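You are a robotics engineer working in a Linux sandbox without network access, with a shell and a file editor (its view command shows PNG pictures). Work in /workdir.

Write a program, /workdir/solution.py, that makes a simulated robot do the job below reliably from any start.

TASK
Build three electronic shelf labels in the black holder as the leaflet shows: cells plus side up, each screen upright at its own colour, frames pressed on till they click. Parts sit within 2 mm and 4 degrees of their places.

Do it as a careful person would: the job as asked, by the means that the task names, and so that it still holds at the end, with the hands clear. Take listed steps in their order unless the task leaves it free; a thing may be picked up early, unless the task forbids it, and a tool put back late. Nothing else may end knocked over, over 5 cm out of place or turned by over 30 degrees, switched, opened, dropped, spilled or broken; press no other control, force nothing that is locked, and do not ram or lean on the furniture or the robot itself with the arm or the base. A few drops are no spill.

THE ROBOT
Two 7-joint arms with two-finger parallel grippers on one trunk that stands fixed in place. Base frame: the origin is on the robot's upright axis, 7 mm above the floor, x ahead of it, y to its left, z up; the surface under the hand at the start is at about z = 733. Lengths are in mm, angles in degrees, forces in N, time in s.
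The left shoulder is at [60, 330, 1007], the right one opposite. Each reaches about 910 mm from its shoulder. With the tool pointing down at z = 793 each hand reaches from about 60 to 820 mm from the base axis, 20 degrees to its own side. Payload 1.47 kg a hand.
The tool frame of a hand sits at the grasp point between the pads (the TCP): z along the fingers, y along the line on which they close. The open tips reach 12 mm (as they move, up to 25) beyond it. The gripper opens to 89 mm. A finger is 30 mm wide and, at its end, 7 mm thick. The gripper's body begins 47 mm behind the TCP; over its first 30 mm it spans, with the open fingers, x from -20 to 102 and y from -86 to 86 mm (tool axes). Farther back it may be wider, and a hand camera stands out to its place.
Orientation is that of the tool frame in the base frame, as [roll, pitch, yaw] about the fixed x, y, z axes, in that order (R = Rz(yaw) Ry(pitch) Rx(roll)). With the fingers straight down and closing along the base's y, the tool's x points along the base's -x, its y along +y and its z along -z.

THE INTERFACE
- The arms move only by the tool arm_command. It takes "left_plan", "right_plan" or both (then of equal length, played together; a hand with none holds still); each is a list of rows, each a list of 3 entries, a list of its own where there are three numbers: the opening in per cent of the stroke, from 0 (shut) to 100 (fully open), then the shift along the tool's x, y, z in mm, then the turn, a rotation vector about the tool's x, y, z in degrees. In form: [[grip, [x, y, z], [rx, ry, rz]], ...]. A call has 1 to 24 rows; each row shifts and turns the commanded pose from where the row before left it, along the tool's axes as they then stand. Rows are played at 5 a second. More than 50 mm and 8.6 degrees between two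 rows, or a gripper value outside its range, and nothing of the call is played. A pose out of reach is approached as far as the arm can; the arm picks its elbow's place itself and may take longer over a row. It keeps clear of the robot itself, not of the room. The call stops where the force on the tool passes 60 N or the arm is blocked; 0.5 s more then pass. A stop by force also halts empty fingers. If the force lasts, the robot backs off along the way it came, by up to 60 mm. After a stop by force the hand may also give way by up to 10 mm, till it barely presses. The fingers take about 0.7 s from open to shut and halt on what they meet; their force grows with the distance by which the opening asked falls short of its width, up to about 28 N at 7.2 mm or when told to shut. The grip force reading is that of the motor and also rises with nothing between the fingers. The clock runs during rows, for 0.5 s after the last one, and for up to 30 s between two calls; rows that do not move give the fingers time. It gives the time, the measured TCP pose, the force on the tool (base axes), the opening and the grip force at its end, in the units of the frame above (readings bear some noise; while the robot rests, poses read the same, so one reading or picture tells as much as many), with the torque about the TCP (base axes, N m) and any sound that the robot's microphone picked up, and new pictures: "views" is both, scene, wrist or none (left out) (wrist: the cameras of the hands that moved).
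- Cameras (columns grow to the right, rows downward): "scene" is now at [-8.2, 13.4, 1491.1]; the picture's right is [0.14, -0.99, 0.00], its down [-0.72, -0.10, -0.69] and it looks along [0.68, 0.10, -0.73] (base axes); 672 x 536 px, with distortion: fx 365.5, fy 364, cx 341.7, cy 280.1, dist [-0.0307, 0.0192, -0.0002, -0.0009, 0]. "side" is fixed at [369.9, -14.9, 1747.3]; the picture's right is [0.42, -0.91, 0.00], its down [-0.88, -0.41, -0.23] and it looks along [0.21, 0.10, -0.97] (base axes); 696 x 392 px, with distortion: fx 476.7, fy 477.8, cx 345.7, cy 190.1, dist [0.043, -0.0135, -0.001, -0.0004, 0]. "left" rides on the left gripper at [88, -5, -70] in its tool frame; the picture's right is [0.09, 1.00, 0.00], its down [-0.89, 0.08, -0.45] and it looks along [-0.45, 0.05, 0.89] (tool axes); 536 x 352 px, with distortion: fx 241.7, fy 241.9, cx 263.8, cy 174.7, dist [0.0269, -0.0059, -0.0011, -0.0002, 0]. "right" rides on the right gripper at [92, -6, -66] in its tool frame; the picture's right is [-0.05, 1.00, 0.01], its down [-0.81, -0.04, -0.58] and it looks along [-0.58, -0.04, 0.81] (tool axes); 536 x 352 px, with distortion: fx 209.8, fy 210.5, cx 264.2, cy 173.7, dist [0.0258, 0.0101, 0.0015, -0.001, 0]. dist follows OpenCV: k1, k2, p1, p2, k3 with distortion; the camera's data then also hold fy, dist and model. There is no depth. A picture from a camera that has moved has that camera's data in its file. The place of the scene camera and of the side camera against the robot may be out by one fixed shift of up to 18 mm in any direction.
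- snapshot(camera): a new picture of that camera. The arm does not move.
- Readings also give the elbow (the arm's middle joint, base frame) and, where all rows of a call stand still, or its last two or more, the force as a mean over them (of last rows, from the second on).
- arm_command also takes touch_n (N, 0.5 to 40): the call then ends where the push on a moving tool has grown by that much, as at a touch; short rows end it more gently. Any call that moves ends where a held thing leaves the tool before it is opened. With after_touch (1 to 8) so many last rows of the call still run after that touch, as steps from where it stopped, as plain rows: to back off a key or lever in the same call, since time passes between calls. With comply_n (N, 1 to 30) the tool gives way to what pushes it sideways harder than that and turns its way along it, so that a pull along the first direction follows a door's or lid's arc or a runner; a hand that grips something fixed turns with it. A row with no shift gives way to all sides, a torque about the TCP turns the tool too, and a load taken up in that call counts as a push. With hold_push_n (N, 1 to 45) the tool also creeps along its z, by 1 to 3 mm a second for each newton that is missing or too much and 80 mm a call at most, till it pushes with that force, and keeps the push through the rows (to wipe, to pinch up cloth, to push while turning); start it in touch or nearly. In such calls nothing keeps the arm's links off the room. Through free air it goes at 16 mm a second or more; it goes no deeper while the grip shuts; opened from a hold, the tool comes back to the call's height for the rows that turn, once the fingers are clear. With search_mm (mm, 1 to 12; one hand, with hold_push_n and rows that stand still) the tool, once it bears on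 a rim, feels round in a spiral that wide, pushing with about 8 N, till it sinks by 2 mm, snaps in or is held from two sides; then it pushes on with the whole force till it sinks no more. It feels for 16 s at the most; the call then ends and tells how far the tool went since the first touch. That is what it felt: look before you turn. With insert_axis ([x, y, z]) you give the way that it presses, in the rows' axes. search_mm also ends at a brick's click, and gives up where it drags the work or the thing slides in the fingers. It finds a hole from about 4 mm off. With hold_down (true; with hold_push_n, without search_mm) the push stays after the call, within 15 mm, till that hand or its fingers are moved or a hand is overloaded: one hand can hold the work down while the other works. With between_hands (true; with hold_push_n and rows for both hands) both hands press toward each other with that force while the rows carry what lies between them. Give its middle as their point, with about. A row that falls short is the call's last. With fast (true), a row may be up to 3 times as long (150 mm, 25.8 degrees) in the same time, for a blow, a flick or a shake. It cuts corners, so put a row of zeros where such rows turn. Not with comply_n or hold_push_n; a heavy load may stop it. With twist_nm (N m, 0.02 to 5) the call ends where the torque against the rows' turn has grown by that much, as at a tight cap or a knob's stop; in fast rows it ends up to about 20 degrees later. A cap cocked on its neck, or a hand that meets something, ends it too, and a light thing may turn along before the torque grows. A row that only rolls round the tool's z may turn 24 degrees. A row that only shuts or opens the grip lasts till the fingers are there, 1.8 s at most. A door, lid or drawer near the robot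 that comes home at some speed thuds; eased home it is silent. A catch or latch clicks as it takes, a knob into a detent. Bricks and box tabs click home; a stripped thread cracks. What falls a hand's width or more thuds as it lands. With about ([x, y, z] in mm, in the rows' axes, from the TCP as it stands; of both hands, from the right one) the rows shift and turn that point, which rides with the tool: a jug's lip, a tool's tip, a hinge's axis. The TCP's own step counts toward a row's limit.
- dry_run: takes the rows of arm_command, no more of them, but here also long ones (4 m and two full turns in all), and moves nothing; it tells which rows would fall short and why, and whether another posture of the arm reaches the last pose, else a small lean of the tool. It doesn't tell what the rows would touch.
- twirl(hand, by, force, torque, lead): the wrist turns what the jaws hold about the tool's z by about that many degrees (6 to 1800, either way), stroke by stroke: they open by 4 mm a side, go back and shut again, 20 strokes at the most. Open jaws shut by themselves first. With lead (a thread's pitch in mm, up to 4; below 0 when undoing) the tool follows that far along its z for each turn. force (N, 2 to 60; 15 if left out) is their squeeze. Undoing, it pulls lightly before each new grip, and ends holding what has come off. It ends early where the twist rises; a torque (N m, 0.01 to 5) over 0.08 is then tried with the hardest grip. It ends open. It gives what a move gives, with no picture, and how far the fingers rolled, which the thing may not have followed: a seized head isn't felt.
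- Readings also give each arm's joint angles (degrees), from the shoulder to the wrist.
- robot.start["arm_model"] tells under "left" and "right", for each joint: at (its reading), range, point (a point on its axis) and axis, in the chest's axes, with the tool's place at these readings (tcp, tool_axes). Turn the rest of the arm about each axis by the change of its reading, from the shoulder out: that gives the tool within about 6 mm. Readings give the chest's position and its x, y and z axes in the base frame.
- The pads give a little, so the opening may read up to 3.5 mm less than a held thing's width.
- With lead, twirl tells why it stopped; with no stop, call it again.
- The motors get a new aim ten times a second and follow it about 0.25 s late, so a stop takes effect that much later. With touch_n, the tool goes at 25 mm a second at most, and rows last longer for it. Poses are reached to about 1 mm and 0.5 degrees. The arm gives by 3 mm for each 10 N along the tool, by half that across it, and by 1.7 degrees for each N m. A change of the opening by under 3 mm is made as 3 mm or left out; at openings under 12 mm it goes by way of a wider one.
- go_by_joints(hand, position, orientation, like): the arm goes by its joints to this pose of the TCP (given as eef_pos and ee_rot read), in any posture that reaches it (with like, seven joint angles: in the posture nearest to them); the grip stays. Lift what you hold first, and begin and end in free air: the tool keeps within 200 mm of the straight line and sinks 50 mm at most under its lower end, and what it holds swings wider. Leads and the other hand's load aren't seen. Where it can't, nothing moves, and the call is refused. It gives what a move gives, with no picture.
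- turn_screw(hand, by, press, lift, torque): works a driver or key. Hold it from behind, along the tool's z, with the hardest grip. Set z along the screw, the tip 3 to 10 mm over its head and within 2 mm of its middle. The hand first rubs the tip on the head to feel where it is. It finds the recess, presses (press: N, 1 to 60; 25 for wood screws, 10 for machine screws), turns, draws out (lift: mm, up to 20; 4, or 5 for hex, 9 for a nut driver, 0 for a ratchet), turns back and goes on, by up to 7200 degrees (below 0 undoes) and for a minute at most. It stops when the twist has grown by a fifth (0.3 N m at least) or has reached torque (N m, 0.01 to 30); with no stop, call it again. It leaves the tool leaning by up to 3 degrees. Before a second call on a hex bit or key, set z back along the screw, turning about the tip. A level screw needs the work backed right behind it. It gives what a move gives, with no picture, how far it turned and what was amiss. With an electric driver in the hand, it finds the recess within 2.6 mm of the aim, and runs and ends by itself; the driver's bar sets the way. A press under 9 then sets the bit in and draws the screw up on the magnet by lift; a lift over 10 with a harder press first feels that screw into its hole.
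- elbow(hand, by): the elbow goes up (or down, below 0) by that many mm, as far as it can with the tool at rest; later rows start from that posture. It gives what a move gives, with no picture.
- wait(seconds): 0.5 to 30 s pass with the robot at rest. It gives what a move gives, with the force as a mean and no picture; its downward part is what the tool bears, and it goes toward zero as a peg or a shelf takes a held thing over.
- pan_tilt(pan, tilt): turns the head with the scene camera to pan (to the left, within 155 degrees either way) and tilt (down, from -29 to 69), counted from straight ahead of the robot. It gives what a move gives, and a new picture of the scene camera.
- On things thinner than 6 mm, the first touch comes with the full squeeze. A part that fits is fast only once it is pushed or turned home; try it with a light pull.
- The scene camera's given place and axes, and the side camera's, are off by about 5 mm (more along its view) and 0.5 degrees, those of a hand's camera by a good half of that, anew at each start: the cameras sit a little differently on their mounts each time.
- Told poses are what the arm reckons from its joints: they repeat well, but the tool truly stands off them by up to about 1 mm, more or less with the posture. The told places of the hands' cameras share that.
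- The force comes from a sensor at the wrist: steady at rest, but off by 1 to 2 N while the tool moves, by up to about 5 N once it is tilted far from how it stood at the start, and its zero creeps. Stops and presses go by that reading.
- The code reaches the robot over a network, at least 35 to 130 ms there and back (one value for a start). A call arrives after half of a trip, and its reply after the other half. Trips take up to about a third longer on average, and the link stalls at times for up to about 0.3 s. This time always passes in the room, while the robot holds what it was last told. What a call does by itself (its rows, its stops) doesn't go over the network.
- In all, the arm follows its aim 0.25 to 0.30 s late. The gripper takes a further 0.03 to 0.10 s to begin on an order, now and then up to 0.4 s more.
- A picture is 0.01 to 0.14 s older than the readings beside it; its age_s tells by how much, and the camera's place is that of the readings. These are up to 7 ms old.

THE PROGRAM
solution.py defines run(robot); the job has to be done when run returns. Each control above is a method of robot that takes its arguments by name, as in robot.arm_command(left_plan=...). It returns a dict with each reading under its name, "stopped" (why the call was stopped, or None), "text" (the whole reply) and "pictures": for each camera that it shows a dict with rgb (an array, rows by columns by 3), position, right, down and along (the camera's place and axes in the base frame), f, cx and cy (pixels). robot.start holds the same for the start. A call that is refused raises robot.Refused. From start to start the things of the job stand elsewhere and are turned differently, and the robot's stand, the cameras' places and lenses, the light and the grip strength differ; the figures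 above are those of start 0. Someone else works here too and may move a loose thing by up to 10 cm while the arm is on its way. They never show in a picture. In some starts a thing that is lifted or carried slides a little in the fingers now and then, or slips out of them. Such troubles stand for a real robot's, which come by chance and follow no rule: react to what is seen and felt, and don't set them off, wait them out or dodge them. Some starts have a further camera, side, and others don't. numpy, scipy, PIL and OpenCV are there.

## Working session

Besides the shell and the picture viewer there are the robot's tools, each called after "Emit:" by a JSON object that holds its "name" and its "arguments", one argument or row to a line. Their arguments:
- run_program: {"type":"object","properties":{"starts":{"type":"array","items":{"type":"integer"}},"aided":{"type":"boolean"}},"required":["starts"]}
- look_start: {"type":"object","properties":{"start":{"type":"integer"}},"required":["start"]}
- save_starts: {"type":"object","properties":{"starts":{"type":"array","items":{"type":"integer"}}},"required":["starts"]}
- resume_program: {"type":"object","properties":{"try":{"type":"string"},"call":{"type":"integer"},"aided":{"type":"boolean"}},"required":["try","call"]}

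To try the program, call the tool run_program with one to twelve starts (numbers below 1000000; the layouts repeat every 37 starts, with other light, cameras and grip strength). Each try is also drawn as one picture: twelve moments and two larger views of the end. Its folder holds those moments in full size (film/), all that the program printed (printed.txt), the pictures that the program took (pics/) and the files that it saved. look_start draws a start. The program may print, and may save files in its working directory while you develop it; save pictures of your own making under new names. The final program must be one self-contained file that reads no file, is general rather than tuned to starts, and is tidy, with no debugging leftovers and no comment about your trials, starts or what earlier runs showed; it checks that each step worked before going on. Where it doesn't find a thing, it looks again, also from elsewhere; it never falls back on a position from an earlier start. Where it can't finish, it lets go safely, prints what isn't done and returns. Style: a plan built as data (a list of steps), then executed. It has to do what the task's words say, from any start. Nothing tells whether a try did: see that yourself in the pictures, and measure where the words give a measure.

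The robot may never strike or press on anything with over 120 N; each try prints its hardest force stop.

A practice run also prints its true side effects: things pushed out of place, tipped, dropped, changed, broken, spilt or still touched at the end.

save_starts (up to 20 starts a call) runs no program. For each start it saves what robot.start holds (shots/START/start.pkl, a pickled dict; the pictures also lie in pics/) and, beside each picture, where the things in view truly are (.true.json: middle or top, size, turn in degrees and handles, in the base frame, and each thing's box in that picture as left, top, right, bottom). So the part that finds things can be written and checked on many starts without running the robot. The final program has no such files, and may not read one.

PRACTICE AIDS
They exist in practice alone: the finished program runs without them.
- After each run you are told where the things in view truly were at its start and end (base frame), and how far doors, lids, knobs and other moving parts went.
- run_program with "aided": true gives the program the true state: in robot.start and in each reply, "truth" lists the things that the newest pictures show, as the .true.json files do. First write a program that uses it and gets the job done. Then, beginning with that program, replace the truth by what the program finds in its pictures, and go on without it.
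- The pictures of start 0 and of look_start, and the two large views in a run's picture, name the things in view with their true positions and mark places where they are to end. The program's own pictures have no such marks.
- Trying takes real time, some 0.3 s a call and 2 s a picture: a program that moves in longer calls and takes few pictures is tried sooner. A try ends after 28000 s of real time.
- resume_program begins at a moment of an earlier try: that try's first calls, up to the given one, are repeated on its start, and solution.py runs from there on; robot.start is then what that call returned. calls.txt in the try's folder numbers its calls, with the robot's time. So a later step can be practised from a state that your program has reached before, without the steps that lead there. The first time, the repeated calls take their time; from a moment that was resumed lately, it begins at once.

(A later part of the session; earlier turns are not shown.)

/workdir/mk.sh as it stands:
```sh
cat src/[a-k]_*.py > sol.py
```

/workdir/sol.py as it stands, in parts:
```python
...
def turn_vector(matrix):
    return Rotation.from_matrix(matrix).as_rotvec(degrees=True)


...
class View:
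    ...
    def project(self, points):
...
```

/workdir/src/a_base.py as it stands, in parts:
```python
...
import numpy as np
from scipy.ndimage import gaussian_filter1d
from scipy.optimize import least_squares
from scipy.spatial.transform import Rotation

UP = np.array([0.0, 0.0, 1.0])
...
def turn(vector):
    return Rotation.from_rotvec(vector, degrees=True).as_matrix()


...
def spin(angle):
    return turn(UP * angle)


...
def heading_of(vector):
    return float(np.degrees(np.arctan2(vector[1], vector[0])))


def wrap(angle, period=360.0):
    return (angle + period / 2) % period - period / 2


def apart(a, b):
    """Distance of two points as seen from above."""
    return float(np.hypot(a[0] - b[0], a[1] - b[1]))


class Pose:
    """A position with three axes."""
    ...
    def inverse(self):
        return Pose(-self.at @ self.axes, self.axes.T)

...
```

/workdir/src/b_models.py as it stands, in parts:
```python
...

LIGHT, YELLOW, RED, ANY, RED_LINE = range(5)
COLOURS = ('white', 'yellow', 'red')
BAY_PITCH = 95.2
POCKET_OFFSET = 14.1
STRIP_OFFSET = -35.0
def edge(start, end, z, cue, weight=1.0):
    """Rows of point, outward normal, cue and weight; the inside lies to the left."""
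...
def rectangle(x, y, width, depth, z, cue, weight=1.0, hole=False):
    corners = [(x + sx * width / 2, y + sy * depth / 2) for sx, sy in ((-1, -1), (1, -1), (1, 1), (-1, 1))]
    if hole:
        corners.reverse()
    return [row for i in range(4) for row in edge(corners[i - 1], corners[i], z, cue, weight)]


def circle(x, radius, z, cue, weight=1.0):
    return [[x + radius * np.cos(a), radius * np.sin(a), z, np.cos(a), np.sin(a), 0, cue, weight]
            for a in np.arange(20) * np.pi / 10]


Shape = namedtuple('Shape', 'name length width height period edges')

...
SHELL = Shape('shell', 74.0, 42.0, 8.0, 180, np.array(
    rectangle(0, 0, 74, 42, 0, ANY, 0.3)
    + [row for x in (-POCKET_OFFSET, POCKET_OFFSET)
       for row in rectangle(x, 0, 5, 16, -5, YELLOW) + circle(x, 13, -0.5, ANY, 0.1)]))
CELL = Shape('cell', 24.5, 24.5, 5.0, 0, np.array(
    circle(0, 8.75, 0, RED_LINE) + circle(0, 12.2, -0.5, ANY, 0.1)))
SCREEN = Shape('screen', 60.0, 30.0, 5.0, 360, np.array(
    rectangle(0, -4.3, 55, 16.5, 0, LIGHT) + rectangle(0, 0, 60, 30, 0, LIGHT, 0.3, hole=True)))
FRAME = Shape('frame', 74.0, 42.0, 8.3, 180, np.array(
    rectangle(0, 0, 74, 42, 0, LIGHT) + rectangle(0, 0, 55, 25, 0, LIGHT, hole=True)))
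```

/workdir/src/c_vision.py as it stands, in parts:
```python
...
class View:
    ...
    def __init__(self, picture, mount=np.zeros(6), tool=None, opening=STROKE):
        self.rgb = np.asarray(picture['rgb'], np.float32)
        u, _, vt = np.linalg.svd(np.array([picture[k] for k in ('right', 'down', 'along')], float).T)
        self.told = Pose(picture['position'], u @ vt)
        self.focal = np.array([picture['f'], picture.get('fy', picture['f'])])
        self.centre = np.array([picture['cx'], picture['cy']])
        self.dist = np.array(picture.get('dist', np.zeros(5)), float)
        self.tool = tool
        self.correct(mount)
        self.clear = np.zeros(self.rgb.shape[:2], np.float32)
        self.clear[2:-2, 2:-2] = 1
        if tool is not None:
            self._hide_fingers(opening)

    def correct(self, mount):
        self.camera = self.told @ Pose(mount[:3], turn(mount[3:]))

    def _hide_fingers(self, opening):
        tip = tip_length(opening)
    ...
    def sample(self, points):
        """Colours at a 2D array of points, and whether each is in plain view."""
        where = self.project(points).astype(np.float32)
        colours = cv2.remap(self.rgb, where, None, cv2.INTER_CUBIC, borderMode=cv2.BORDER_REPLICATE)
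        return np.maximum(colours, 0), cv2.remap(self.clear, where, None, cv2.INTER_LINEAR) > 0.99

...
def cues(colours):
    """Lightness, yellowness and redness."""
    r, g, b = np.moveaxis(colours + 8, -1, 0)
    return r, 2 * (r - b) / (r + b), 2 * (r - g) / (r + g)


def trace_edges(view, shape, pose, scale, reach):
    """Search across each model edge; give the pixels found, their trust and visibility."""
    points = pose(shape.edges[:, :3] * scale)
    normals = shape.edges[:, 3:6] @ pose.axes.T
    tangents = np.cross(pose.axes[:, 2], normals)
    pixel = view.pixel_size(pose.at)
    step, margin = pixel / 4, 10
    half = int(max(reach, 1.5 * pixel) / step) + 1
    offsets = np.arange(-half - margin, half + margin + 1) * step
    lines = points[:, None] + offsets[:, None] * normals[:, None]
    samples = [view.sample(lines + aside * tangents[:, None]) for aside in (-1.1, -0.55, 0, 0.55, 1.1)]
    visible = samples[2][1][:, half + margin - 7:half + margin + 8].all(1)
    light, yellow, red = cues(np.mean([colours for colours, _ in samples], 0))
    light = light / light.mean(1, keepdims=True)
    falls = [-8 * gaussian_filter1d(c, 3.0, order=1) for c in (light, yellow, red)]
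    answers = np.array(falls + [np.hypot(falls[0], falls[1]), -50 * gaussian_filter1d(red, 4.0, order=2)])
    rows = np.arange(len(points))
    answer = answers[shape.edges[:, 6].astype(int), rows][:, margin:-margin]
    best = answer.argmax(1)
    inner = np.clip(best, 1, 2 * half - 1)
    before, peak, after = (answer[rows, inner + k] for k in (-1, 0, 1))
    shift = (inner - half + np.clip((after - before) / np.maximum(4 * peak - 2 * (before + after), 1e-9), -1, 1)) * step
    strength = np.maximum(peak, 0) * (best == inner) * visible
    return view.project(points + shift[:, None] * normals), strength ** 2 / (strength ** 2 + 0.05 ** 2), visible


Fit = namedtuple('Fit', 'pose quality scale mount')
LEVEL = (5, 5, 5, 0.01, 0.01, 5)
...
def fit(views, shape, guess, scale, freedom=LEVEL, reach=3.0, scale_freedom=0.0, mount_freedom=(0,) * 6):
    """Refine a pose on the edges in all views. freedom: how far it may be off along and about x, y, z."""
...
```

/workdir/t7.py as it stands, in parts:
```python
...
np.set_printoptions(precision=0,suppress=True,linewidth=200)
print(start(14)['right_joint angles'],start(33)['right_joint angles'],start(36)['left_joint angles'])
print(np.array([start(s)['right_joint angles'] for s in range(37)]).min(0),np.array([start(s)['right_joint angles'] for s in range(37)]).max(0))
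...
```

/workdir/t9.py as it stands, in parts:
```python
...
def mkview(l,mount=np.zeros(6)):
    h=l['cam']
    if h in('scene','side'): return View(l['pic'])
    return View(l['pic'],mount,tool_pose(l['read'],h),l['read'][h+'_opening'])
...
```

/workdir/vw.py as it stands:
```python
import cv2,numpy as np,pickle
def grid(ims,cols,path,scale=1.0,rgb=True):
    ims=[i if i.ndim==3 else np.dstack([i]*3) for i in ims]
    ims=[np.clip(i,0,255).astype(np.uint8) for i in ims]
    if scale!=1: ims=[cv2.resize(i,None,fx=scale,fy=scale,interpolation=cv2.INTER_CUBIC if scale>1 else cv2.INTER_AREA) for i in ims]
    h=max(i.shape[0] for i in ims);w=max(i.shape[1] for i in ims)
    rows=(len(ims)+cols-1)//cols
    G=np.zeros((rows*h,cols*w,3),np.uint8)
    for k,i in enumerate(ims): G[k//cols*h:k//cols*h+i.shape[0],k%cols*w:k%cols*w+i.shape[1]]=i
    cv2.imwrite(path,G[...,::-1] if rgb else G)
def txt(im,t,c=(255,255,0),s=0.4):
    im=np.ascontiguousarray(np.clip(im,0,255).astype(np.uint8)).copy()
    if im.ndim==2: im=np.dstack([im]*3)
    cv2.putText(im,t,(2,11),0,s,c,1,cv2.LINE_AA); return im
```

View /workdir/v/a.png

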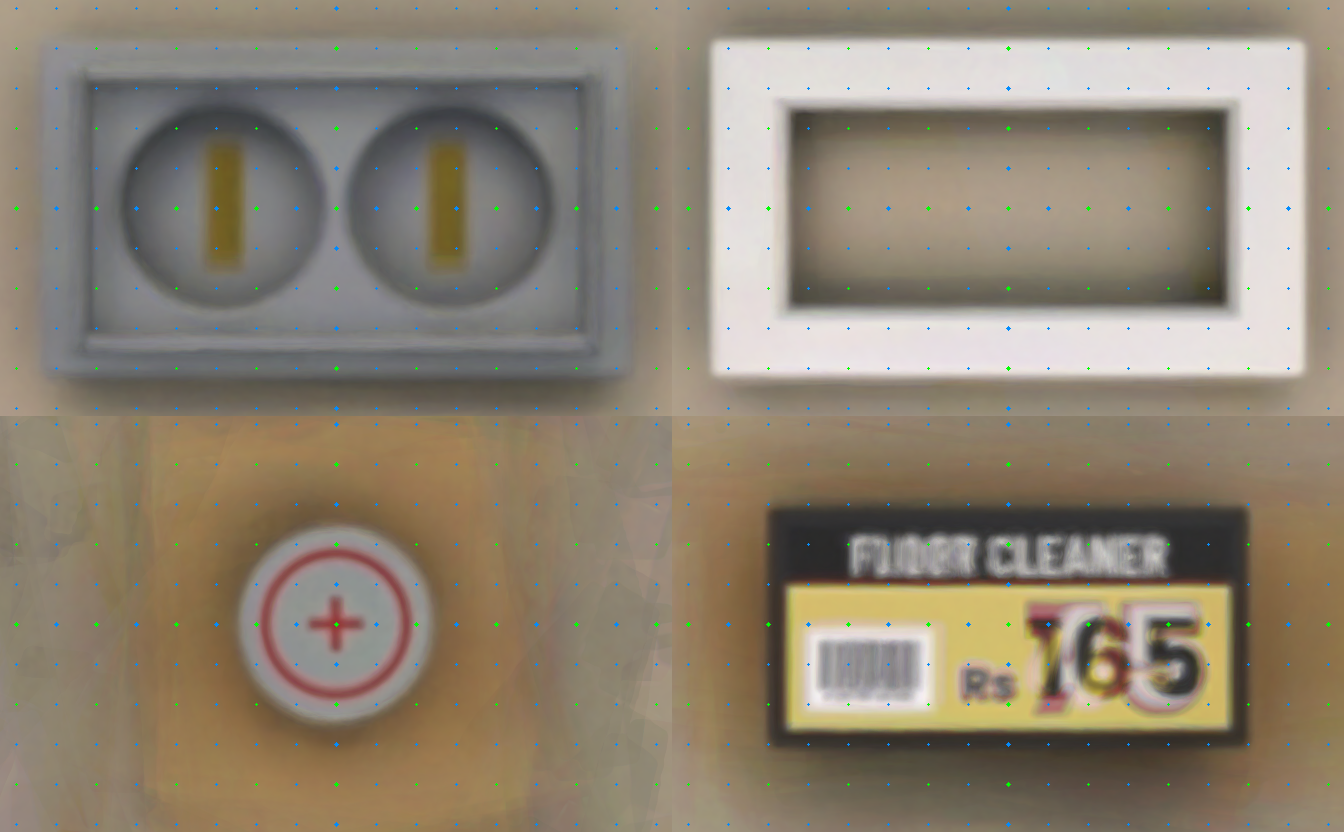

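```bash
cd /workdir && python3 - <<'E'
p='src/b_models.py';s=open(p).read()
i=s.index("Shape = namedtuple")
s=s[:i]+'''Shape = namedtuple('Shape', 'name length width height period edges')

STRIP = Shape('strip', 80.4, 15.4, 0.0, 180, np.array(rectangle(0, 0, 80.4, 15.4, 0, LIGHT)))
HOLDER = Shape('holder', 295.0, 79.0, 8.0, 360, np.array(
    [row for bay in (-1, 0, 1) for row in rectangle(bay * BAY_PITCH, STRIP_OFFSET, 80.4, 15.4, 0, LIGHT)]
    + edge((-146, 35), (146, 35), 0, LIGHT, 0.3)))
SHELL = Shape('shell', 74.0, 42.0, 8.0, 180, np.array(
    rectangle(0, 0, 74, 42, 0, ANY, 0.5)
    + [row for x in (-POCKET_OFFSET, POCKET_OFFSET)
       for row in rectangle(x, 0, 4.6, 15.8, -5, YELLOW) + circle(x, 12.9, -0.5, ANY, 0.15)]))
CELL = Shape('cell', 24.5, 24.5, 5.0, 0, np.array(
    circle(0, 8.75, 0, RED_LINE) + circle(0, 12.25, -0.5, ANY, 0.1)))
SCREEN = Shape('screen', 60.0, 30.0, 5.0, 360, np.array(
    rectangle(0, -3.8, 55.6, 18.1, 0, LIGHT) + rectangle(0, 0, 60, 30, 0, LIGHT, 0.3, hole=True)))
FRAME = Shape('frame', 74.0, 42.0, 7.0, 180, np.array(
    rectangle(0, 0, 74, 42, 0, LIGHT) + rectangle(0, 0, 55, 25, 0, LIGHT, hole=True)))
'''
s=s.replace('POCKET_OFFSET = 14.1','POCKET_OFFSET = 14.3')
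open(p,'w').write(s)
p='src/a_base.py';s=open(p).read()
s=s.replace("from scipy.ndimage import gaussian_filter1d\nfrom scipy.optimize import least_squares\n","from scipy import fft\nfrom scipy.ndimage import gaussian_filter, gaussian_filter1d, maximum_filter\n")
open(p,'w').write(s)
E
cat >> src/c_vision.py <<'E'

def edge_fields(colours):
    """For each cue, the edges' outward normals as complex numbers (squared where they have no sign)."""
    def unit(field, floor):
        return field / np.hypot(abs(field), floor)

    light, yellow, red = cues(colours)
    light, yellow = (-gaussian_filter(c, 0.9, (1, 0)) - 1j * gaussian_filter(c, 0.9, (0, 1))
                     for c in (np.log(light), yellow))
    ridge = gaussian_filter(red, 1.1, (0, 2)) - gaussian_filter(red, 1.1, (2, 0)) - 2j * gaussian_filter(red, 1.1, (1, 1))
    return unit(light, 0.03), unit(yellow, 0.03), unit(light ** 2 + yellow ** 2, 0.0006), unit(ridge, 0.01)


def rough_poses(view, shape, middle, extent, scale, count):
    """The level poses within extent of middle at which the shape's edges match best."""
    step = 1.2 if shape is CELL else 1.6
    size = fft.next_fast_len(int(2 * (extent + 50) / step))
    ticks = (np.arange(size) - size / 2) * step
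    grid = middle + np.stack(np.broadcast_arrays(ticks[:, None], ticks, 0), -1)
    colours, visible = view.sample(grid)
    fields = edge_fields(colours)
    spectra = {cue: fft.fft2((fields[cue] * visible).astype(np.complex64)) for cue in set(shape.edges[:, 6].astype(int))}
    best, best_yaw = np.zeros((size, size)), np.zeros((size, size))
    for yaw in np.arange(0, max(shape.period, 1), 6):
        total = 0
        for cue, spectrum in spectra.items():
            edges = shape.edges[shape.edges[:, 6] == cue]
            cells = np.round(-edges[:, :3] @ spin(yaw).T * scale / step).astype(int)
            normals = (edges[:, 3] - 1j * edges[:, 4]) * np.exp(-1j * np.radians(yaw))
            kernel = np.zeros((size, size), np.complex64)
            np.add.at(kernel, (cells[:, 0], cells[:, 1]), edges[:, 7] * normals ** (1 if cue < ANY else 2))
            total = total + spectrum * fft.fft2(kernel)
        score = fft.ifft2(total).real / shape.edges[:, 7].sum()
        best_yaw[score > best] = yaw
        best = np.maximum(best, score)
    peaks = (best == maximum_filter(best, int(16 / step))) & (best > 0.2) & (np.hypot(ticks[:, None], ticks) < extent)
    order = np.argsort(-best[peaks])[:count]
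    rough_poses.debug = best[peaks][order]
    return [Pose(at, spin(yaw)) for at, yaw in zip(grid[peaks][order], best_yaw[peaks][order])]


def search(view, shape, middle, extent, scale, count=8):
    """Fits of the shape around middle, best first."""
    fits = [fit([view], shape, pose, scale, (5, 5, 12, 0, 0, 5))
            for pose in rough_poses(view, shape, middle, extent, scale, count)]
    return sorted(fits, key=lambda found: -found.quality)


def search_holder(view, middle):
    """The best fit of the holder, grown from any of its strips."""
    fits = []
    for scale in (0.92, 1.0, 1.08):
        for pose in rough_poses(view, STRIP, middle, 330, scale, 4):
            strip = fit([view], STRIP, pose, scale, (5, 5, 0, 0, 0, 5), 4, 0.06)
            axes = spin(wrap(strip.pose.yaw - heading_of(pose.at) + 90, 180) + heading_of(pose.at) - 90)
            for bay in (-1, 0, 1) if strip.quality > 0.6 else ():
                guess = Pose(strip.pose.at - axes @ (bay * BAY_PITCH, STRIP_OFFSET, 0) * strip.scale, axes)
                fits.append(fit([view], HOLDER, guess, strip.scale, (5, 5, 0, 0, 0, 2), 4, 0.03))
    return max(fits, key=lambda found: found.quality, default=None)
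E
sed -i 's/^LIGHT, YELLOW, RED, ANY, RED_LINE = range(5)/LIGHT, YELLOW, ANY, RED_LINE = range(4)/' src/b_models.py
sed -i 's/for c in (light, yellow, red)\]/for c in (light, yellow)]/' src/c_vision.py
sh mk.sh
cat > t14.py <<'E'
from t9 import *
import time
CAL={}
NM=dict(shell='shell',frame='frame',cell='coin',screen='price')
for s in (1,4,5,8,10,20,30):
    L=pickle.load(open(f'runs/008_start{s}/log.pkl','rb'));I=pickle.load(open(f'runs/008_start{s}/info.pkl','rb'));p,yaw,sc=I['holder']
    for h in ('left','right'):
        t0=time.time()
        v=[mkview(l) for l in L if l['cam']==h and l['tag']=='find'][0]
        f0=search_holder(v,np.r_[v.camera.at[:2],748])
        vs=[mkview(l) for l in L if l['cam']==h and l['tag']=='holder']
        f1=search_holder(vs[0],np.r_[vs[0].camera.at[:2],748])
        f=fit([v,vs[0]],HOLDER,f1.pose,f1.scale,(8,8,12,0,0,3),6,.08)
        for k in range(2): f=fit(vs,HOLDER,f.pose,f.scale,(8,8,8,0,0,3),6-3*k,.05,(3,3,5,.3,.3,.3))
        CAL[s,h]=f
        print(s,h[0],'%.1fs'%(time.time()-t0),*['q%.2f %s %.1f %.3f |'%(g.quality,g.pose.at.round(1),g.pose.yaw,g.scale) for g in (f0,f1,f) if g])
        o=''
        for shape in (SHELL,FRAME,CELL,SCREEN):
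            T=[t for t in I['T'] if NM[shape.name] in t['name']];good={};bad=[0]
            for l in L:
                if l['cam']==h and l['tag']=='survey':
                    v=mkview(l,f.mount)
                    for g in search(v,shape,np.r_[v.camera.at[:2],f.pose.at[2]+(12 if shape.height==5 else 0)],300,f.scale):
                        k=min(range(len(T)),key=lambda k:apart(T[k]['centre'],g.pose.at))
                        if apart(T[k]['centre'],g.pose.at)<12 and (shape is CELL or abs(wrap(g.pose.yaw-T[k]['yaw'],shape.period))<5): good[k]=max(good.get(k,0),g.quality)
                        else: bad.append(g.quality)
            o+='  %s %s bad %.2f'%(shape.name,np.array([good.get(k,0) for k in range(len(T))]),max(bad))
        print(o,'%.1fs'%(time.time()-t0))
pickle.dump(CAL,open('cal.pkl','wb'))
E
python3 t14.py
```

```text
1 l 2.2s q0.91 [645.6  -0.3 748. ] -95.5 1.054 | q0.99 [644.7  -1.4 748. ] -95.6 1.035 | q0.98 [645.3   1.  742.2] -95.0 1.059 |
  shell [0.93 0.78 0.92] bad 0.55  frame [0.85 0.93 0.8 ] bad 0.61  cell [0.98 0.97 0.97 0.   0.98 0.  ] bad 0.47  screen [0.95 0.   0.81] bad 0.84 4.5s
1 r 2.0s q0.87 [648.2  -3.6 748. ] -95.8 1.042 | q0.98 [643.9  -2.8 748. ] -95.8 1.013 | q0.98 [645.6  -1.1 741.3] -95.5 1.065 |
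  shell [0.86 0.68 0.85] bad 0.58  frame [0.98 0.98 0.98] bad 0.59  cell [0.95 0.95 0.95 0.96 0.95 0.96] bad 0.47  screen [0.94 0.94 0.73] bad 0.77 4.1s
4 l 2.0s q0.93 [767.7  84.5 748. ] -75.5 1.042 | q0.97 [768.3  86.9 748. ] -75.5 1.045 | q0.99 [764.2  87.9 754.5] -75.3 1.029 |
  shell [0.77 0.8  0.89] bad 0.57  frame [0.97 0.   0.94] bad 0.58  cell [0.94 0.93 0.94 0.91 0.95 0.91] bad 0.44  screen [0.92 0.   0.69] bad 0.85 4.2s
4 r 1.9s q0.92 [766.3  88.6 748. ] -75.6 1.034 | q0.99 [765.3  88.5 748. ] -75.5 1.028 | q0.98 [766.   86.7 754. ] -75.5 1.039 |
  shell [0.64 0.71 0.67] bad 0.57  frame [0.98 0.98 0.98] bad 0.68  cell [0.83 0.81 0.85 0.78 0.85 0.75] bad 0.59  screen [0.84 0.   0.63] bad 0.76 4.1s
5 l 2.0s q0.82 [710.7   2.3 748. ] -88.2 0.982 | q0.97 [707.7   1.7 748. ] -88.2 0.963 | q0.93 [709.5  -1.6 743.8] -88.2 1.000 |
  shell [0.78 0.59 0.81] bad 0.55  frame [0.97 0.95 0.97] bad 0.60  cell [0.77 0.82 0.77 0.8  0.76 0.77] bad 0.51  screen [0.84 0.   0.66] bad 0.80 4.1s
5 r 2.0s q0.93 [707.9  -3.3 748. ] -88.0 0.993 | q0.99 [708.8  -2.7 748. ] -88.0 0.988 | q0.99 [707.4  -1.8 741.7] -88.4 0.999 |
  shell [0.74 0.79 0.89] bad 0.55  frame [0.98 0.98 0.97] bad 0.65  cell [0.89 0.93 0.9  0.96 0.9  0.95] bad 0.50  screen [0.89 0.   0.74] bad 0.83 4.1s
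8 l 1.6s q0.85 [ 655.1 -170.9  748. ] -98.9 0.954 | q0.99 [ 654.5 -170.3  748. ] -98.9 0.951 | q0.99 [ 652.5 -168.8  746.8] -98.9 0.948 |
  shell [0.72 0.82 0.8 ] bad 0.53  frame [0.93 0.88 0.91] bad 0.60  cell [0.91 0.8  0.91 0.77 0.92 0.  ] bad 0.45  screen [0.94 0.91 0.67] bad 0.85 3.6s
8 r 1.7s q0.82 [ 656.5 -175.6  748. ] -99.0 0.943 | q0.99 [ 653.9 -176.3  748. ] -99.0 0.934 | q0.71 [ 652.  -170.4  733.5] -99.5 1.017 |
  shell [0.45 0.63 0.8 ] bad 0.52  frame [0.93 0.94 0.95] bad 0.96  cell [0.52 0.73 0.45 0.7  0.47 0.58] bad 0.56  screen [0.88 0.88 0.73] bad 0.85 3.7s
10 l 1.8s q0.80 [ 724.3 -270.3  748. ] -103.5 0.953 | q0.96 [ 725.2 -263.1  748. ] -103.5 0.967 | q0.90 [ 721.9 -256.3  759.5] -103.0 0.923 |
  shell [0.77 0.66 0.69] bad 0.55  frame [0.96 0.94 0.96] bad 0.58  cell [0.42 0.37 0.34 0.33 0.   0.  ] bad 0.67  screen [0.78 0.   0.6 ] bad 0.74 3.9s
10 r 2.0s q0.88 [ 724.3 -261.1  748. ] -103.4 0.951 | q0.99 [ 725.4 -258.5  748. ] -103.5 0.966 | q0.97 [ 722.1 -257.2  757.2] -103.1 0.936 |
  shell [0.59 0.74 0.84] bad 0.55  frame [0.97 0.95 0.97] bad 0.61  cell [0.83 0.84 0.82 0.84 0.   0.76] bad 0.58  screen [0.86 0.8  0.71] bad 0.77 3.9s
20 l 1.6s q0.82 [ 642.3 -167.2  748. ] -99.8 0.942 | q0.97 [ 641.9 -171.4  748. ] -99.7 0.931 | q0.94 [ 645.6 -173.2  741.8] -99.8 0.955 |
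  shell [0.76 0.73 0.68] bad 0.53  frame [0.94 0.97 0.97] bad 0.65  cell [0.73 0.   0.77 0.   0.57 0.  ] bad 0.58  screen [0.84 0.81 0.  ] bad 0.80 3.5s
20 r 1.8s q0.81 [ 648.2 -171.6  748. ] -99.9 0.932 | q0.98 [ 645.  -175.2  748. ] -100.1 0.910 | q0.84 [ 645.2 -174.4  751.4] -97.9 0.949 |
  shell [0.82 0.72 0.87] bad 0.58  frame [0.98 0.97 0.98] bad 0.66  cell [0.81 0.77 0.84 0.74 0.   0.64] bad 0.52  screen [0.83 0.   0.69] bad 0.79 3.9s
30 l 2.0s q0.89 [708.4 -97.2 748. ] -93.2 0.975 | q0.98 [ 707.  -102.2  748. ] -93.2 0.946 | q0.95 [ 709.2 -100.4  741.9] -92.8 0.991 |
  shell [0.83 0.69 0.77] bad 0.56  frame [0.97 0.93 0.96] bad 0.60  cell [0.87 0.9  0.85 0.83 0.89 0.  ] bad 0.50  screen [0.92 0.   0.75] bad 0.75 4.0s
30 r 1.8s q0.85 [ 705.6 -100.4  748. ] -93.1 0.970 | q0.96 [ 704.2 -102.1  748. ] -93.1 0.943 | q0.98 [ 709.4 -103.5  739.3] -93.3 1.005 |
  shell [0.68 0.69 0.72] bad 0.56  frame [0.97 0.96 0.97] bad 0.61  cell [0.85 0.84 0.86 0.84 0.86 0.81] bad 0.63  screen [0.9  0.   0.73] bad 0.77 3.7s
```

```bash
cd /workdir && cat > t15.py <<'E'
from t9 import *
CAL=pickle.load(open('cal.pkl','rb'))
for s,h in ((8,'right'),(20,'right'),(10,'left'),(5,'left'),(1,'left')):
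    L=pickle.load(open(f'runs/008_start{s}/log.pkl','rb'));f=CAL[s,'left']
    for l in L:
        if l['cam']==h and l['tag']=='holder':
            v=mkview(l);g=fit([v],HOLDER,f.pose,f.scale,(8,8,8,2,2,3),8);g=fit([v],HOLDER,g.pose,f.scale,(8,8,8,2,2,3),4)
            print(s,h,'q%.2f'%g.quality,g.pose.at,turn_vector(g.pose.axes@f.pose.axes.T),l['read'][h+'_joint angles'],l['pic'].get('age_s'))
ims=[]
for s,h in ((5,'left'),(30,'right'),(10,'left'),(8,'right')):
    L=pickle.load(open(f'runs/008_start{s}/log.pkl','rb'));f=CAL[s,h]
    l=[l for l in L if l['cam']==h and l['tag']=='survey'][2];v=mkview(l,f.mount);im=cv2.resize(l['pic']['rgb'],None,fx=1.5,fy=1.5,interpolation=cv2.INTER_CUBIC)
    for g in search(v,SCREEN,np.r_[v.camera.at[:2],f.pose.at[2]+12],300,f.scale):
        p=v.project(g.pose(np.array([(0,0,0),(0,15,0),(30,15,0),(30,-15,0),(-30,-15,0),(-30,15,0),(0,15,0)])*f.scale))*1.5
        cv2.polylines(im,[p.round().astype(np.int32)],0,(0,255,255));cv2.putText(im,'%.2f'%g.quality,tuple(p[3].astype(int)+(0,10)),0,.4,(0,0,255))
    ims.append(im)
grid(ims,2,'v/a.png')
E
python3 t15.py
```

```text
8 right q0.98 [ 654.81 -176.11  744.71] [-0.3  -0.39 -0.14] [-11.4, 8.0, 28.7, 134.6, -57.2, 18.6, 75.9] 0.019
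8 right q0.99 [ 658.05 -173.77  744.05] [-0.37 -0.32 -0.22] [-69.5, 32.0, 63.1, 139.9, -48.7, 6.5, -4.8] 0.025
8 right q0.98 [ 650.2  -175.69  743.95] [-0.28 -0.3  -0.18] [53.5, 22.8, -28.7, 121.3, -31.6, 37.6, 105.6] 0.017
8 right q0.99 [ 655.   -176.43  745.16] [-0.32 -0.22 -0.21] [50.3, 19.5, -39.3, 127.4, -129.7, 7.0, 153.3] 0.029
20 right q0.98 [ 647.64 -174.58  737.12] [ 0.2   0.01 -0.27] [-13.6, 6.7, 30.8, 136.4, -57.1, 18.0, 76.1] 0.128
20 right q0.99 [ 649.1  -174.74  739.75] [ 0.32 -0.17 -0.54] [-71.8, 30.8, 64.8, 141.9, -47.0, 6.1, -6.6] 0.12
20 right q0.99 [ 648.99 -176.81  738.76] [-0.13 -0.09 -0.13] [73.6, 27.7, -49.3, 124.6, -16.9, 33.1, 95.8] 0.128
20 right q0.98 [ 651.42 -176.04  741.3 ] [-0.23 -0.36 -0.14] [83.2, 47.2, -77.2, 143.1, -45.3, -28.9, 87.1] 0.109
10 left q0.96 [ 722.87 -261.72  758.86] [-0.03 -0.22 -0.48] [30.2, 61.5, 37.3, 54.2, -60.9, 55.8, 61.2] 0.042
10 left q0.99 [ 725.55 -260.02  758.14] [-0.2  -0.15 -0.52] [38.8, 67.2, 29.1, 43.1, -58.2, 77.4, 99.5] 0.047
10 left q0.99 [ 718.79 -260.57  758.47] [-0.02 -0.28 -0.57] [2.8, 66.2, 55.9, 74.0, -59.7, 37.6, 8.3] 0.044
10 left q0.99 [ 722.85 -261.35  758.92] [ 0.07 -0.18 -0.48] [27.5, 57.8, 26.7, 68.7, -81.5, 37.7, 83.7] 0.05
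5 left q0.97 [709.89   0.98 739.56] [-0.27 -0.55 -0.04] [18.2, 26.2, 15.7, 108.7, -51.9, 29.5, 75.2] 0.048
5 left q0.85 [707.39   0.29 739.2 ] [ 0.04 -0.44 -0.05] [29.0, 37.8, 7.4, 92.8, -43.8, 54.1, 110.1] 0.022
5 left q0.99 [711.52   0.33 739.4 ] [-0.51 -0.17 -0.01] [-21.7, 36.4, 42.1, 118.7, -47.1, 9.5, 10.5] 0.026
5 left q0.98 [710.69   0.32 740.9 ] [-0.36 -0.86 -0.19] [70.5, 42.3, -51.6, 115.9, -50.9, -5.6, 92.8] 0.017
1 left q0.99 [645.78  -2.   743.22] [-0.03 -0.14 -0.54] [12.5, 18.4, 21.0, 121.7, -57.2, 23.4, 77.0] 0.046
1 left q0.84 [646.82  -0.84 742.88] [-0.23  0.27 -0.59] [23.6, 29.1, 14.1, 108.5, -51.3, 48.3, 113.5] 0.027
1 left q0.99 [643.29  -2.11 742.26] [ 0.06  0.05 -0.62] [-31.1, 33.5, 48.6, 128.6, -53.1, 6.5, 10.2] 0.042
1 left q0.99 [645.19  -1.76 743.25] [ 0.02  0.05 -0.58] [81.1, 39.3, -52.3, 133.1, -6.1, -16.6, 48.4] 0.028
```

View /workdir/v/a.png

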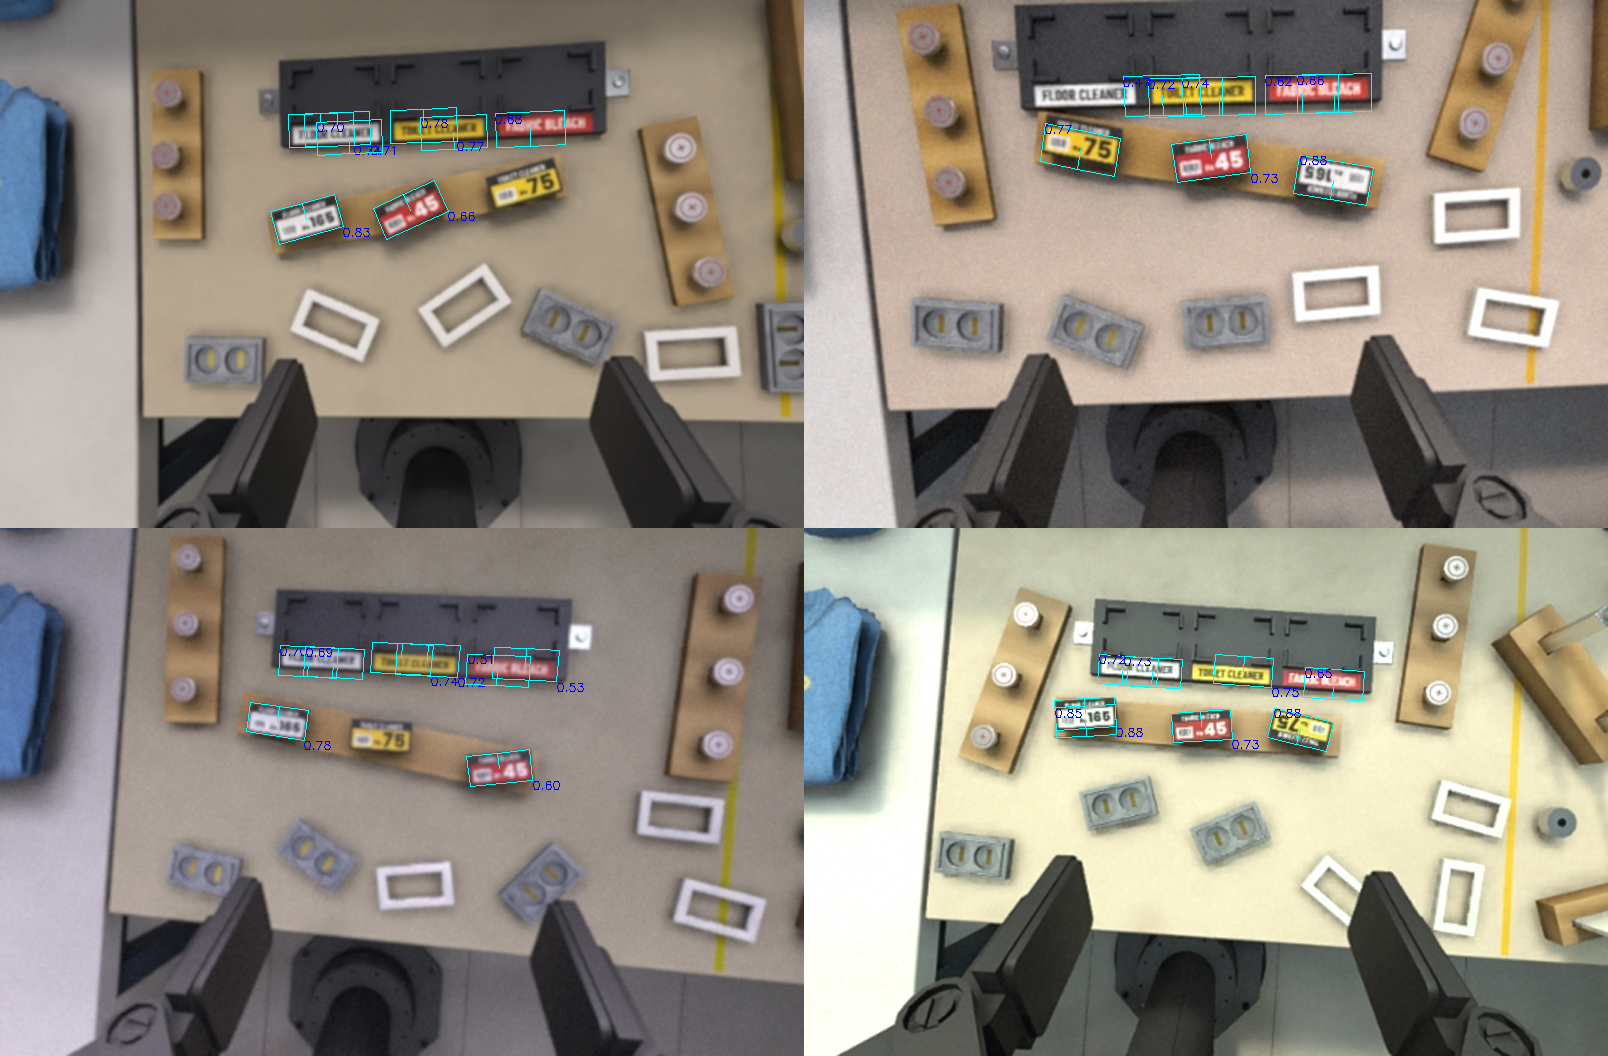

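```bash
cd /workdir && python3 - <<'E'
p='src/c_vision.py';s=open(p).read()
i=s.index("Fit = namedtuple");j=s.index("def edge_fields")
s=s[:i]+'''Fit = namedtuple('Fit', 'pose quality scale')
LEVEL = (5, 5, 8, 0, 0, 5)
FREE = (5, 5, 8, 8, 8, 5)


def fit(view, shape, guess, scale, freedom=LEVEL, reach=3.0, scale_freedom=0.0):
    """Refine a pose on the picture's edges. freedom: how far it may be off along and about x, y, z."""
    spread = np.array([*freedom, scale_freedom], float)
    loose = np.flatnonzero(spread)
    weights = shape.edges[:, 7]
    glare = (shape.edges[:, 6] < ANY) * 0.3

    def unpack(values):
        change = np.zeros(7)
        change[loose] = values * spread[loose]
        return Pose(guess.at + change[:3], turn(change[3:6]) @ guess.axes), scale + change[6]

    def pixels(values, along=0.0):
        pose, size = unpack(values)
        return view.project(pose(shape.edges[:, :3] * size + along * np.cross(UP, shape.edges[:, 3:6])))

    solved = np.zeros(len(loose) + 1)
    for span, tolerance in ((reach, reach), (reach, 1.5), (reach * 0.6, 0.8), (1.3, 0.4), (1.0, 0.3)):
        values = solved[:-1]
        found, trust, visible = trace_edges(view, shape, *unpack(values), span)
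        here = pixels(values)
        tangent = pixels(values, 0.5) - here
        across = tangent[:, ::-1] * (-1, 1) / np.maximum(np.linalg.norm(tangent, axis=1, keepdims=True), 1e-9)
        slopes = np.array([((pixels(values + 1e-3 * unit) - here) * across).sum(1) / 1e-3
                           for unit in np.eye(len(loose))] + [glare]).T
        wanted = ((found - here) * across).sum(1) + slopes[:, :-1] @ values
        for _ in range(6):
            miss = wanted - slopes @ solved
            weighted = slopes.T * (weights * trust / (1 + (miss / tolerance) ** 2) ** 2 / 0.3 ** 2)
            solved = np.linalg.solve(weighted @ slopes + np.eye(len(solved)), weighted @ wanted)
    agreed = weights * trust / (1 + (miss / 0.7) ** 4)
    pose, size = unpack(solved[:-1])
    fit.debug = (miss, trust, solved[-1] * 0.3)
    return Fit(pose, float(agreed.sum() / max((weights * visible).sum(), 0.6 * weights.sum())), size)


'''+s[j:]
s=s.replace('fit([view], ','fit(view, ').replace("    rough_poses.debug = best[peaks][order]\n","")
s+='''

def solve_mount(sightings, plate_height):
    """Camera mount, holder pose and scale from (told camera, holder fit) pairs and the felt plate height."""
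    first = sightings[0][1]

    def unpack(values):
        return values[:6], Pose(first.pose.at + values[6:9], spin(first.pose.yaw + values[9])), first.scale + values[10]

    def misses(values):
        mount, holder, scale = unpack(values)
        found = [mount / (3, 3, 5, 0.3, 0.3, 0.3)]
        if plate_height is not None:
            found.append([(holder.at[2] - plate_height) / 0.2])
        for camera, seen in sightings:
            relative = camera.inverse() @ seen.pose
            pose = camera @ Pose(mount[:3], turn(mount[3:])) @ Pose(relative.at * scale / seen.scale, relative.axes)
            found += [(pose.at - holder.at) / 0.5, turn_vector(pose.axes @ holder.axes.T) / (0.2, 0.2, 0.1)]
        return np.concatenate(found)

    solve_mount.debug = misses
    solve_mount.x = least_squares(misses, np.zeros(11), loss='soft_l1', f_scale=2).x
    return unpack(solve_mount.x)
'''
s=s.replace('''        self.told = Pose(picture['position'], u @ vt)
''','''        self.told = Pose(picture['position'], u @ vt)
        self.camera = self.told @ Pose(mount[:3], turn(mount[3:]))
''').replace('''        self.correct(mount)
''','').replace('''    def correct(self, mount):
        self.camera = self.told @ Pose(mount[:3], turn(mount[3:]))

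''','')
open(p,'w').write(s)
p='src/a_base.py';s=open(p).read()
s=s.replace("from scipy.spatial","from scipy.optimize import least_squares\nfrom scipy.spatial")
open(p,'w').write(s)
E
sh mk.sh
cat > t16.py <<'E'
from t9 import *
OLD=pickle.load(open('cal.pkl','rb')) if 0 else None
CAL={}
for s in (1,4,5,8,10,20,30):
    L=pickle.load(open(f'runs/008_start{s}/log.pkl','rb'));p,yaw,sc=pickle.load(open(f'runs/008_start{s}/info.pkl','rb'))['holder']
    for h in ('left','right'):
        vs=[mkview(l) for l in L if l['cam']==h and l['tag'] in('holder','survey')]
        f=search_holder(vs[3],np.r_[vs[3].camera.at[:2],p[2]+8]);S=[]
        for v in vs:
            g=fit(v,HOLDER,f.pose,f.scale,(8,8,8,2,2,3),8)
            if g.quality>.8: S.append((v.told,g))
        m,H,k=solve_mount(S,None);r=solve_mount.debug(solve_mount.x)[6:].reshape(-1,6)
        CAL[s,h]=(m,H,k)
        print(s,h[0],len(S),m,H.at-[0,0,p[2]],'%.2f %.4f (%.3f)'%(H.yaw,k,sc),np.sqrt((r**2).mean(0)).round(1))
        o=''
        for tag,shape in (('shell',SHELL),('frame',FRAME),('coin',CELL),('price',SCREEN)):
            M=[l for l in L if l['cam']==h and l['tag']==tag];t=M[0]['thing']
            g=Pose(t['centre'][:2]+[t['foot_top_z'][0]+shape.height*k+H.at[2]-p[2]-8*k],spin(t['yaw']))
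            R=[fit(mkview(l,m),shape,g,k) for l in M]
            o+='   %s q%.2f %s t%.1f'%(tag,min(r.quality for r in R),np.array([(r.pose.at[2]-H.at[2])/k for r in R]).round(1),fit(mkview(M[2],m),shape,R[2].pose,k,FREE).pose.tilt)
        print(o)
pickle.dump(CAL,open('cal.pkl','wb'))
E
python3 t16.py
```

```text
1 l 7 [-2.22  0.67  0.65 -0.01 -0.05 -0.44] [646.01  -0.16   9.57] -95.21 1.0733 (1.068) [0.3 0.8 1.7 1.  2.5 1.1]
   shell q0.89 [0.3 0.6 0.9] t1.2   frame q0.87 [-1.3 -1.2 -1.1] t0.6   coin q0.96 [10.8 10.7 11.3] t0.2   price q0.92 [11.3 11.  11.3] t1.7
1 r 7 [-1.21  0.93 -3.77 -0.13  0.22 -0.3 ] [645.84  -0.66   8.77] -95.52 1.0729 (1.068) [0.4 0.5 1.3 0.6 1.6 0.5]
   shell q0.80 [1.4 0.8 0.7] t1.0   frame q0.88 [-0.8 -1.4 -0.9] t0.6   coin q0.96 [10.6 10.6 11.2] t0.3   price q0.90 [11.1 11.3 11.1] t0.5
4 l 7 [ 0.48  2.74 -3.4  -0.03 -0.41 -0.24] [764.87  87.53   9.03] -75.32 1.0368 (1.041) [0.3 0.4 1.  1.  2.2 0.6]
   shell q0.82 [1.1 1.2 1.9] t1.1   frame q0.79 [-1.  -1.1 -1.1] t1.1   coin q0.97 [12.  12.7 12.8] t0.5   price q0.91 [12.3 12.4 12.5] t0.5
4 r 7 [ 1.44 -0.36 -7.67 -0.29  0.19 -0.04] [765.74  86.68   8.94] -75.49 1.0391 (1.041) [0.4 0.6 1.  0.9 2.  0.7]
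   shell q0.78 [0.9 1.1 1.8] t0.2   frame q0.79 [-0.8 -1.2 -0.6] t3.4   coin q0.96 [11.2 11.7 12.7] t0.6   price q0.88 [13.  12.2 13. ] t0.7
5 l 7 [ 3.7  -1.49 -3.7  -0.55 -0.32  0.27] [709.16  -2.1    8.43] -88.54 1.0004 (1.000) [0.5 0.9 2.  1.3 1.3 0.4]
   shell q0.89 [1.3 1.3 1.2] t0.2   frame q0.83 [-0.4 -1.3 -1.4] t1.8   coin q0.94 [ 9.5 10.4 10.6] t0.6   price q0.88 [13.2 12.6 12.8] t1.1
5 r 7 [-0.77  2.38  3.56  0.11 -0.02  0.55] [707.62  -1.79   8.06] -88.62 1.0000 (1.000) [0.3 0.3 0.8 0.3 1.3 0.3]
   shell q0.87 [ 0.7  0.6 -0.1] t0.8   frame q0.78 [-1.3 -1.5 -1.5] t2.8   coin q0.98 [10.6 10.8 11.1] t0.2   price q0.91 [12.7 12.4 12.8] t0.4
8 l 7 [-0.67  1.23  0.77 -0.15 -0.16  0.01] [ 652.79 -169.36    9.24] -98.92 0.9538 (0.959) [0.5 0.3 1.  0.6 1.5 0.6]
   shell q0.80 [2.  1.  1.4] t1.5   frame q0.79 [-0.9 -1.6 -1.4] t1.0   coin q0.97 [12.6 12.8 13.2] t0.5   price q0.91 [13.5 13.2 13.8] t0.5
8 r 7 [-4.69  1.23 -1.74 -0.27 -0.18  0.13] [ 653.42 -170.54    7.78] -99.18 0.9537 (0.959) [0.4 0.4 0.8 0.9 1.1 0.5]
   shell q0.66 [1.4 0.5 1.1] t6.8   frame q0.71 [-0.3 -1.1 -0.7] t0.7   coin q0.97 [11.6 12.5 13.4] t0.3   price q0.91 [13.9 13.3 14. ] t0.4
10 l 7 [-4.93  0.41 -0.89 -0.12  0.07 -0.15] [ 723.   -257.31    7.74] -103.31 0.9324 (0.932) [0.5 0.7 1.7 0.8 1.2 0.8]
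   shell q0.85 [1.9 0.6 1.5] t1.1   frame q0.82 [ 0.1 -1.2 -1. ] t2.2   coin q0.88 [10.4 12.8 13.4] t0.3   price q0.87 [13.1 11.9 12.3] t0.7
10 r 7 [-0.61  0.64 -2.88 -0.18 -0.04  0.05] [ 722.13 -257.7     9.11] -103.58 0.9316 (0.932) [0.7 0.5 1.8 0.7 1.  0.6]
   shell q0.87 [2.3 1.3 1.4] t1.2   frame q0.81 [-0.  -1.  -0.3] t2.0   coin q0.96 [13.4 14.5 15. ] t0.3   price q0.87 [14.  13.3 13.5] t1.4
20 l 7 [ 0.64 -3.22  0.18 -0.09  0.07  0.01] [ 645.7  -173.61    4.32] -99.71 0.9596 (0.959) [0.5 0.8 0.9 0.7 0.9 0.9]
   shell q0.80 [1.1 0.6 1.7] t7.5   frame q0.76 [ 2.4 -1.2  0. ] t2.4   coin q0.95 [ 9.7 11.7 12.8] t0.8   price q0.75 [13.  12.8 13.4] t1.3
20 r 7 [  0.69   1.52 -10.8   -0.     0.14   0.11] [ 647.65 -175.37   11.88] -100.09 0.9576 (0.959) [1.8 1.5 2.4 1.  0.8 1.3]
   shell q0.53 [6.3 4.  2.7] t6.7   frame q0.82 [3.9 2.4 1.2] t2.9   coin q0.96 [11.7 12.6 12.6] t0.8   price q0.91 [13.9 13.6 12.8] t0.6
30 l 7 [-0.35 -0.24 -4.07 -0.19 -0.38 -0.06] [ 709.64 -102.04    8.75] -93.25 1.0042 (1.000) [0.5 0.6 1.  0.5 0.9 0.6]
   shell q0.78 [1.4 0.3 1.2] t1.3   frame q0.82 [-0.8 -1.1 -0.9] t2.7   coin q0.97 [ 9.9 10.4 11. ] t0.5   price q0.90 [12.  11.3 12.7] t0.9
30 r 7 [ 1.09 -1.6  -4.73 -0.12  0.25  0.31] [ 709.44 -103.16    7.19] -93.38 1.0078 (1.000) [1.  0.9 1.6 0.9 3.2 0.9]
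   shell q0.62 [0.6 0.4 1.3] t4.0   frame q0.80 [-1.5 -1.2  0.1] t2.6   coin q0.97 [11.2 10.3 11.3] t0.3   price q0.90 [13.2 12.2 12.9] t1.0
```

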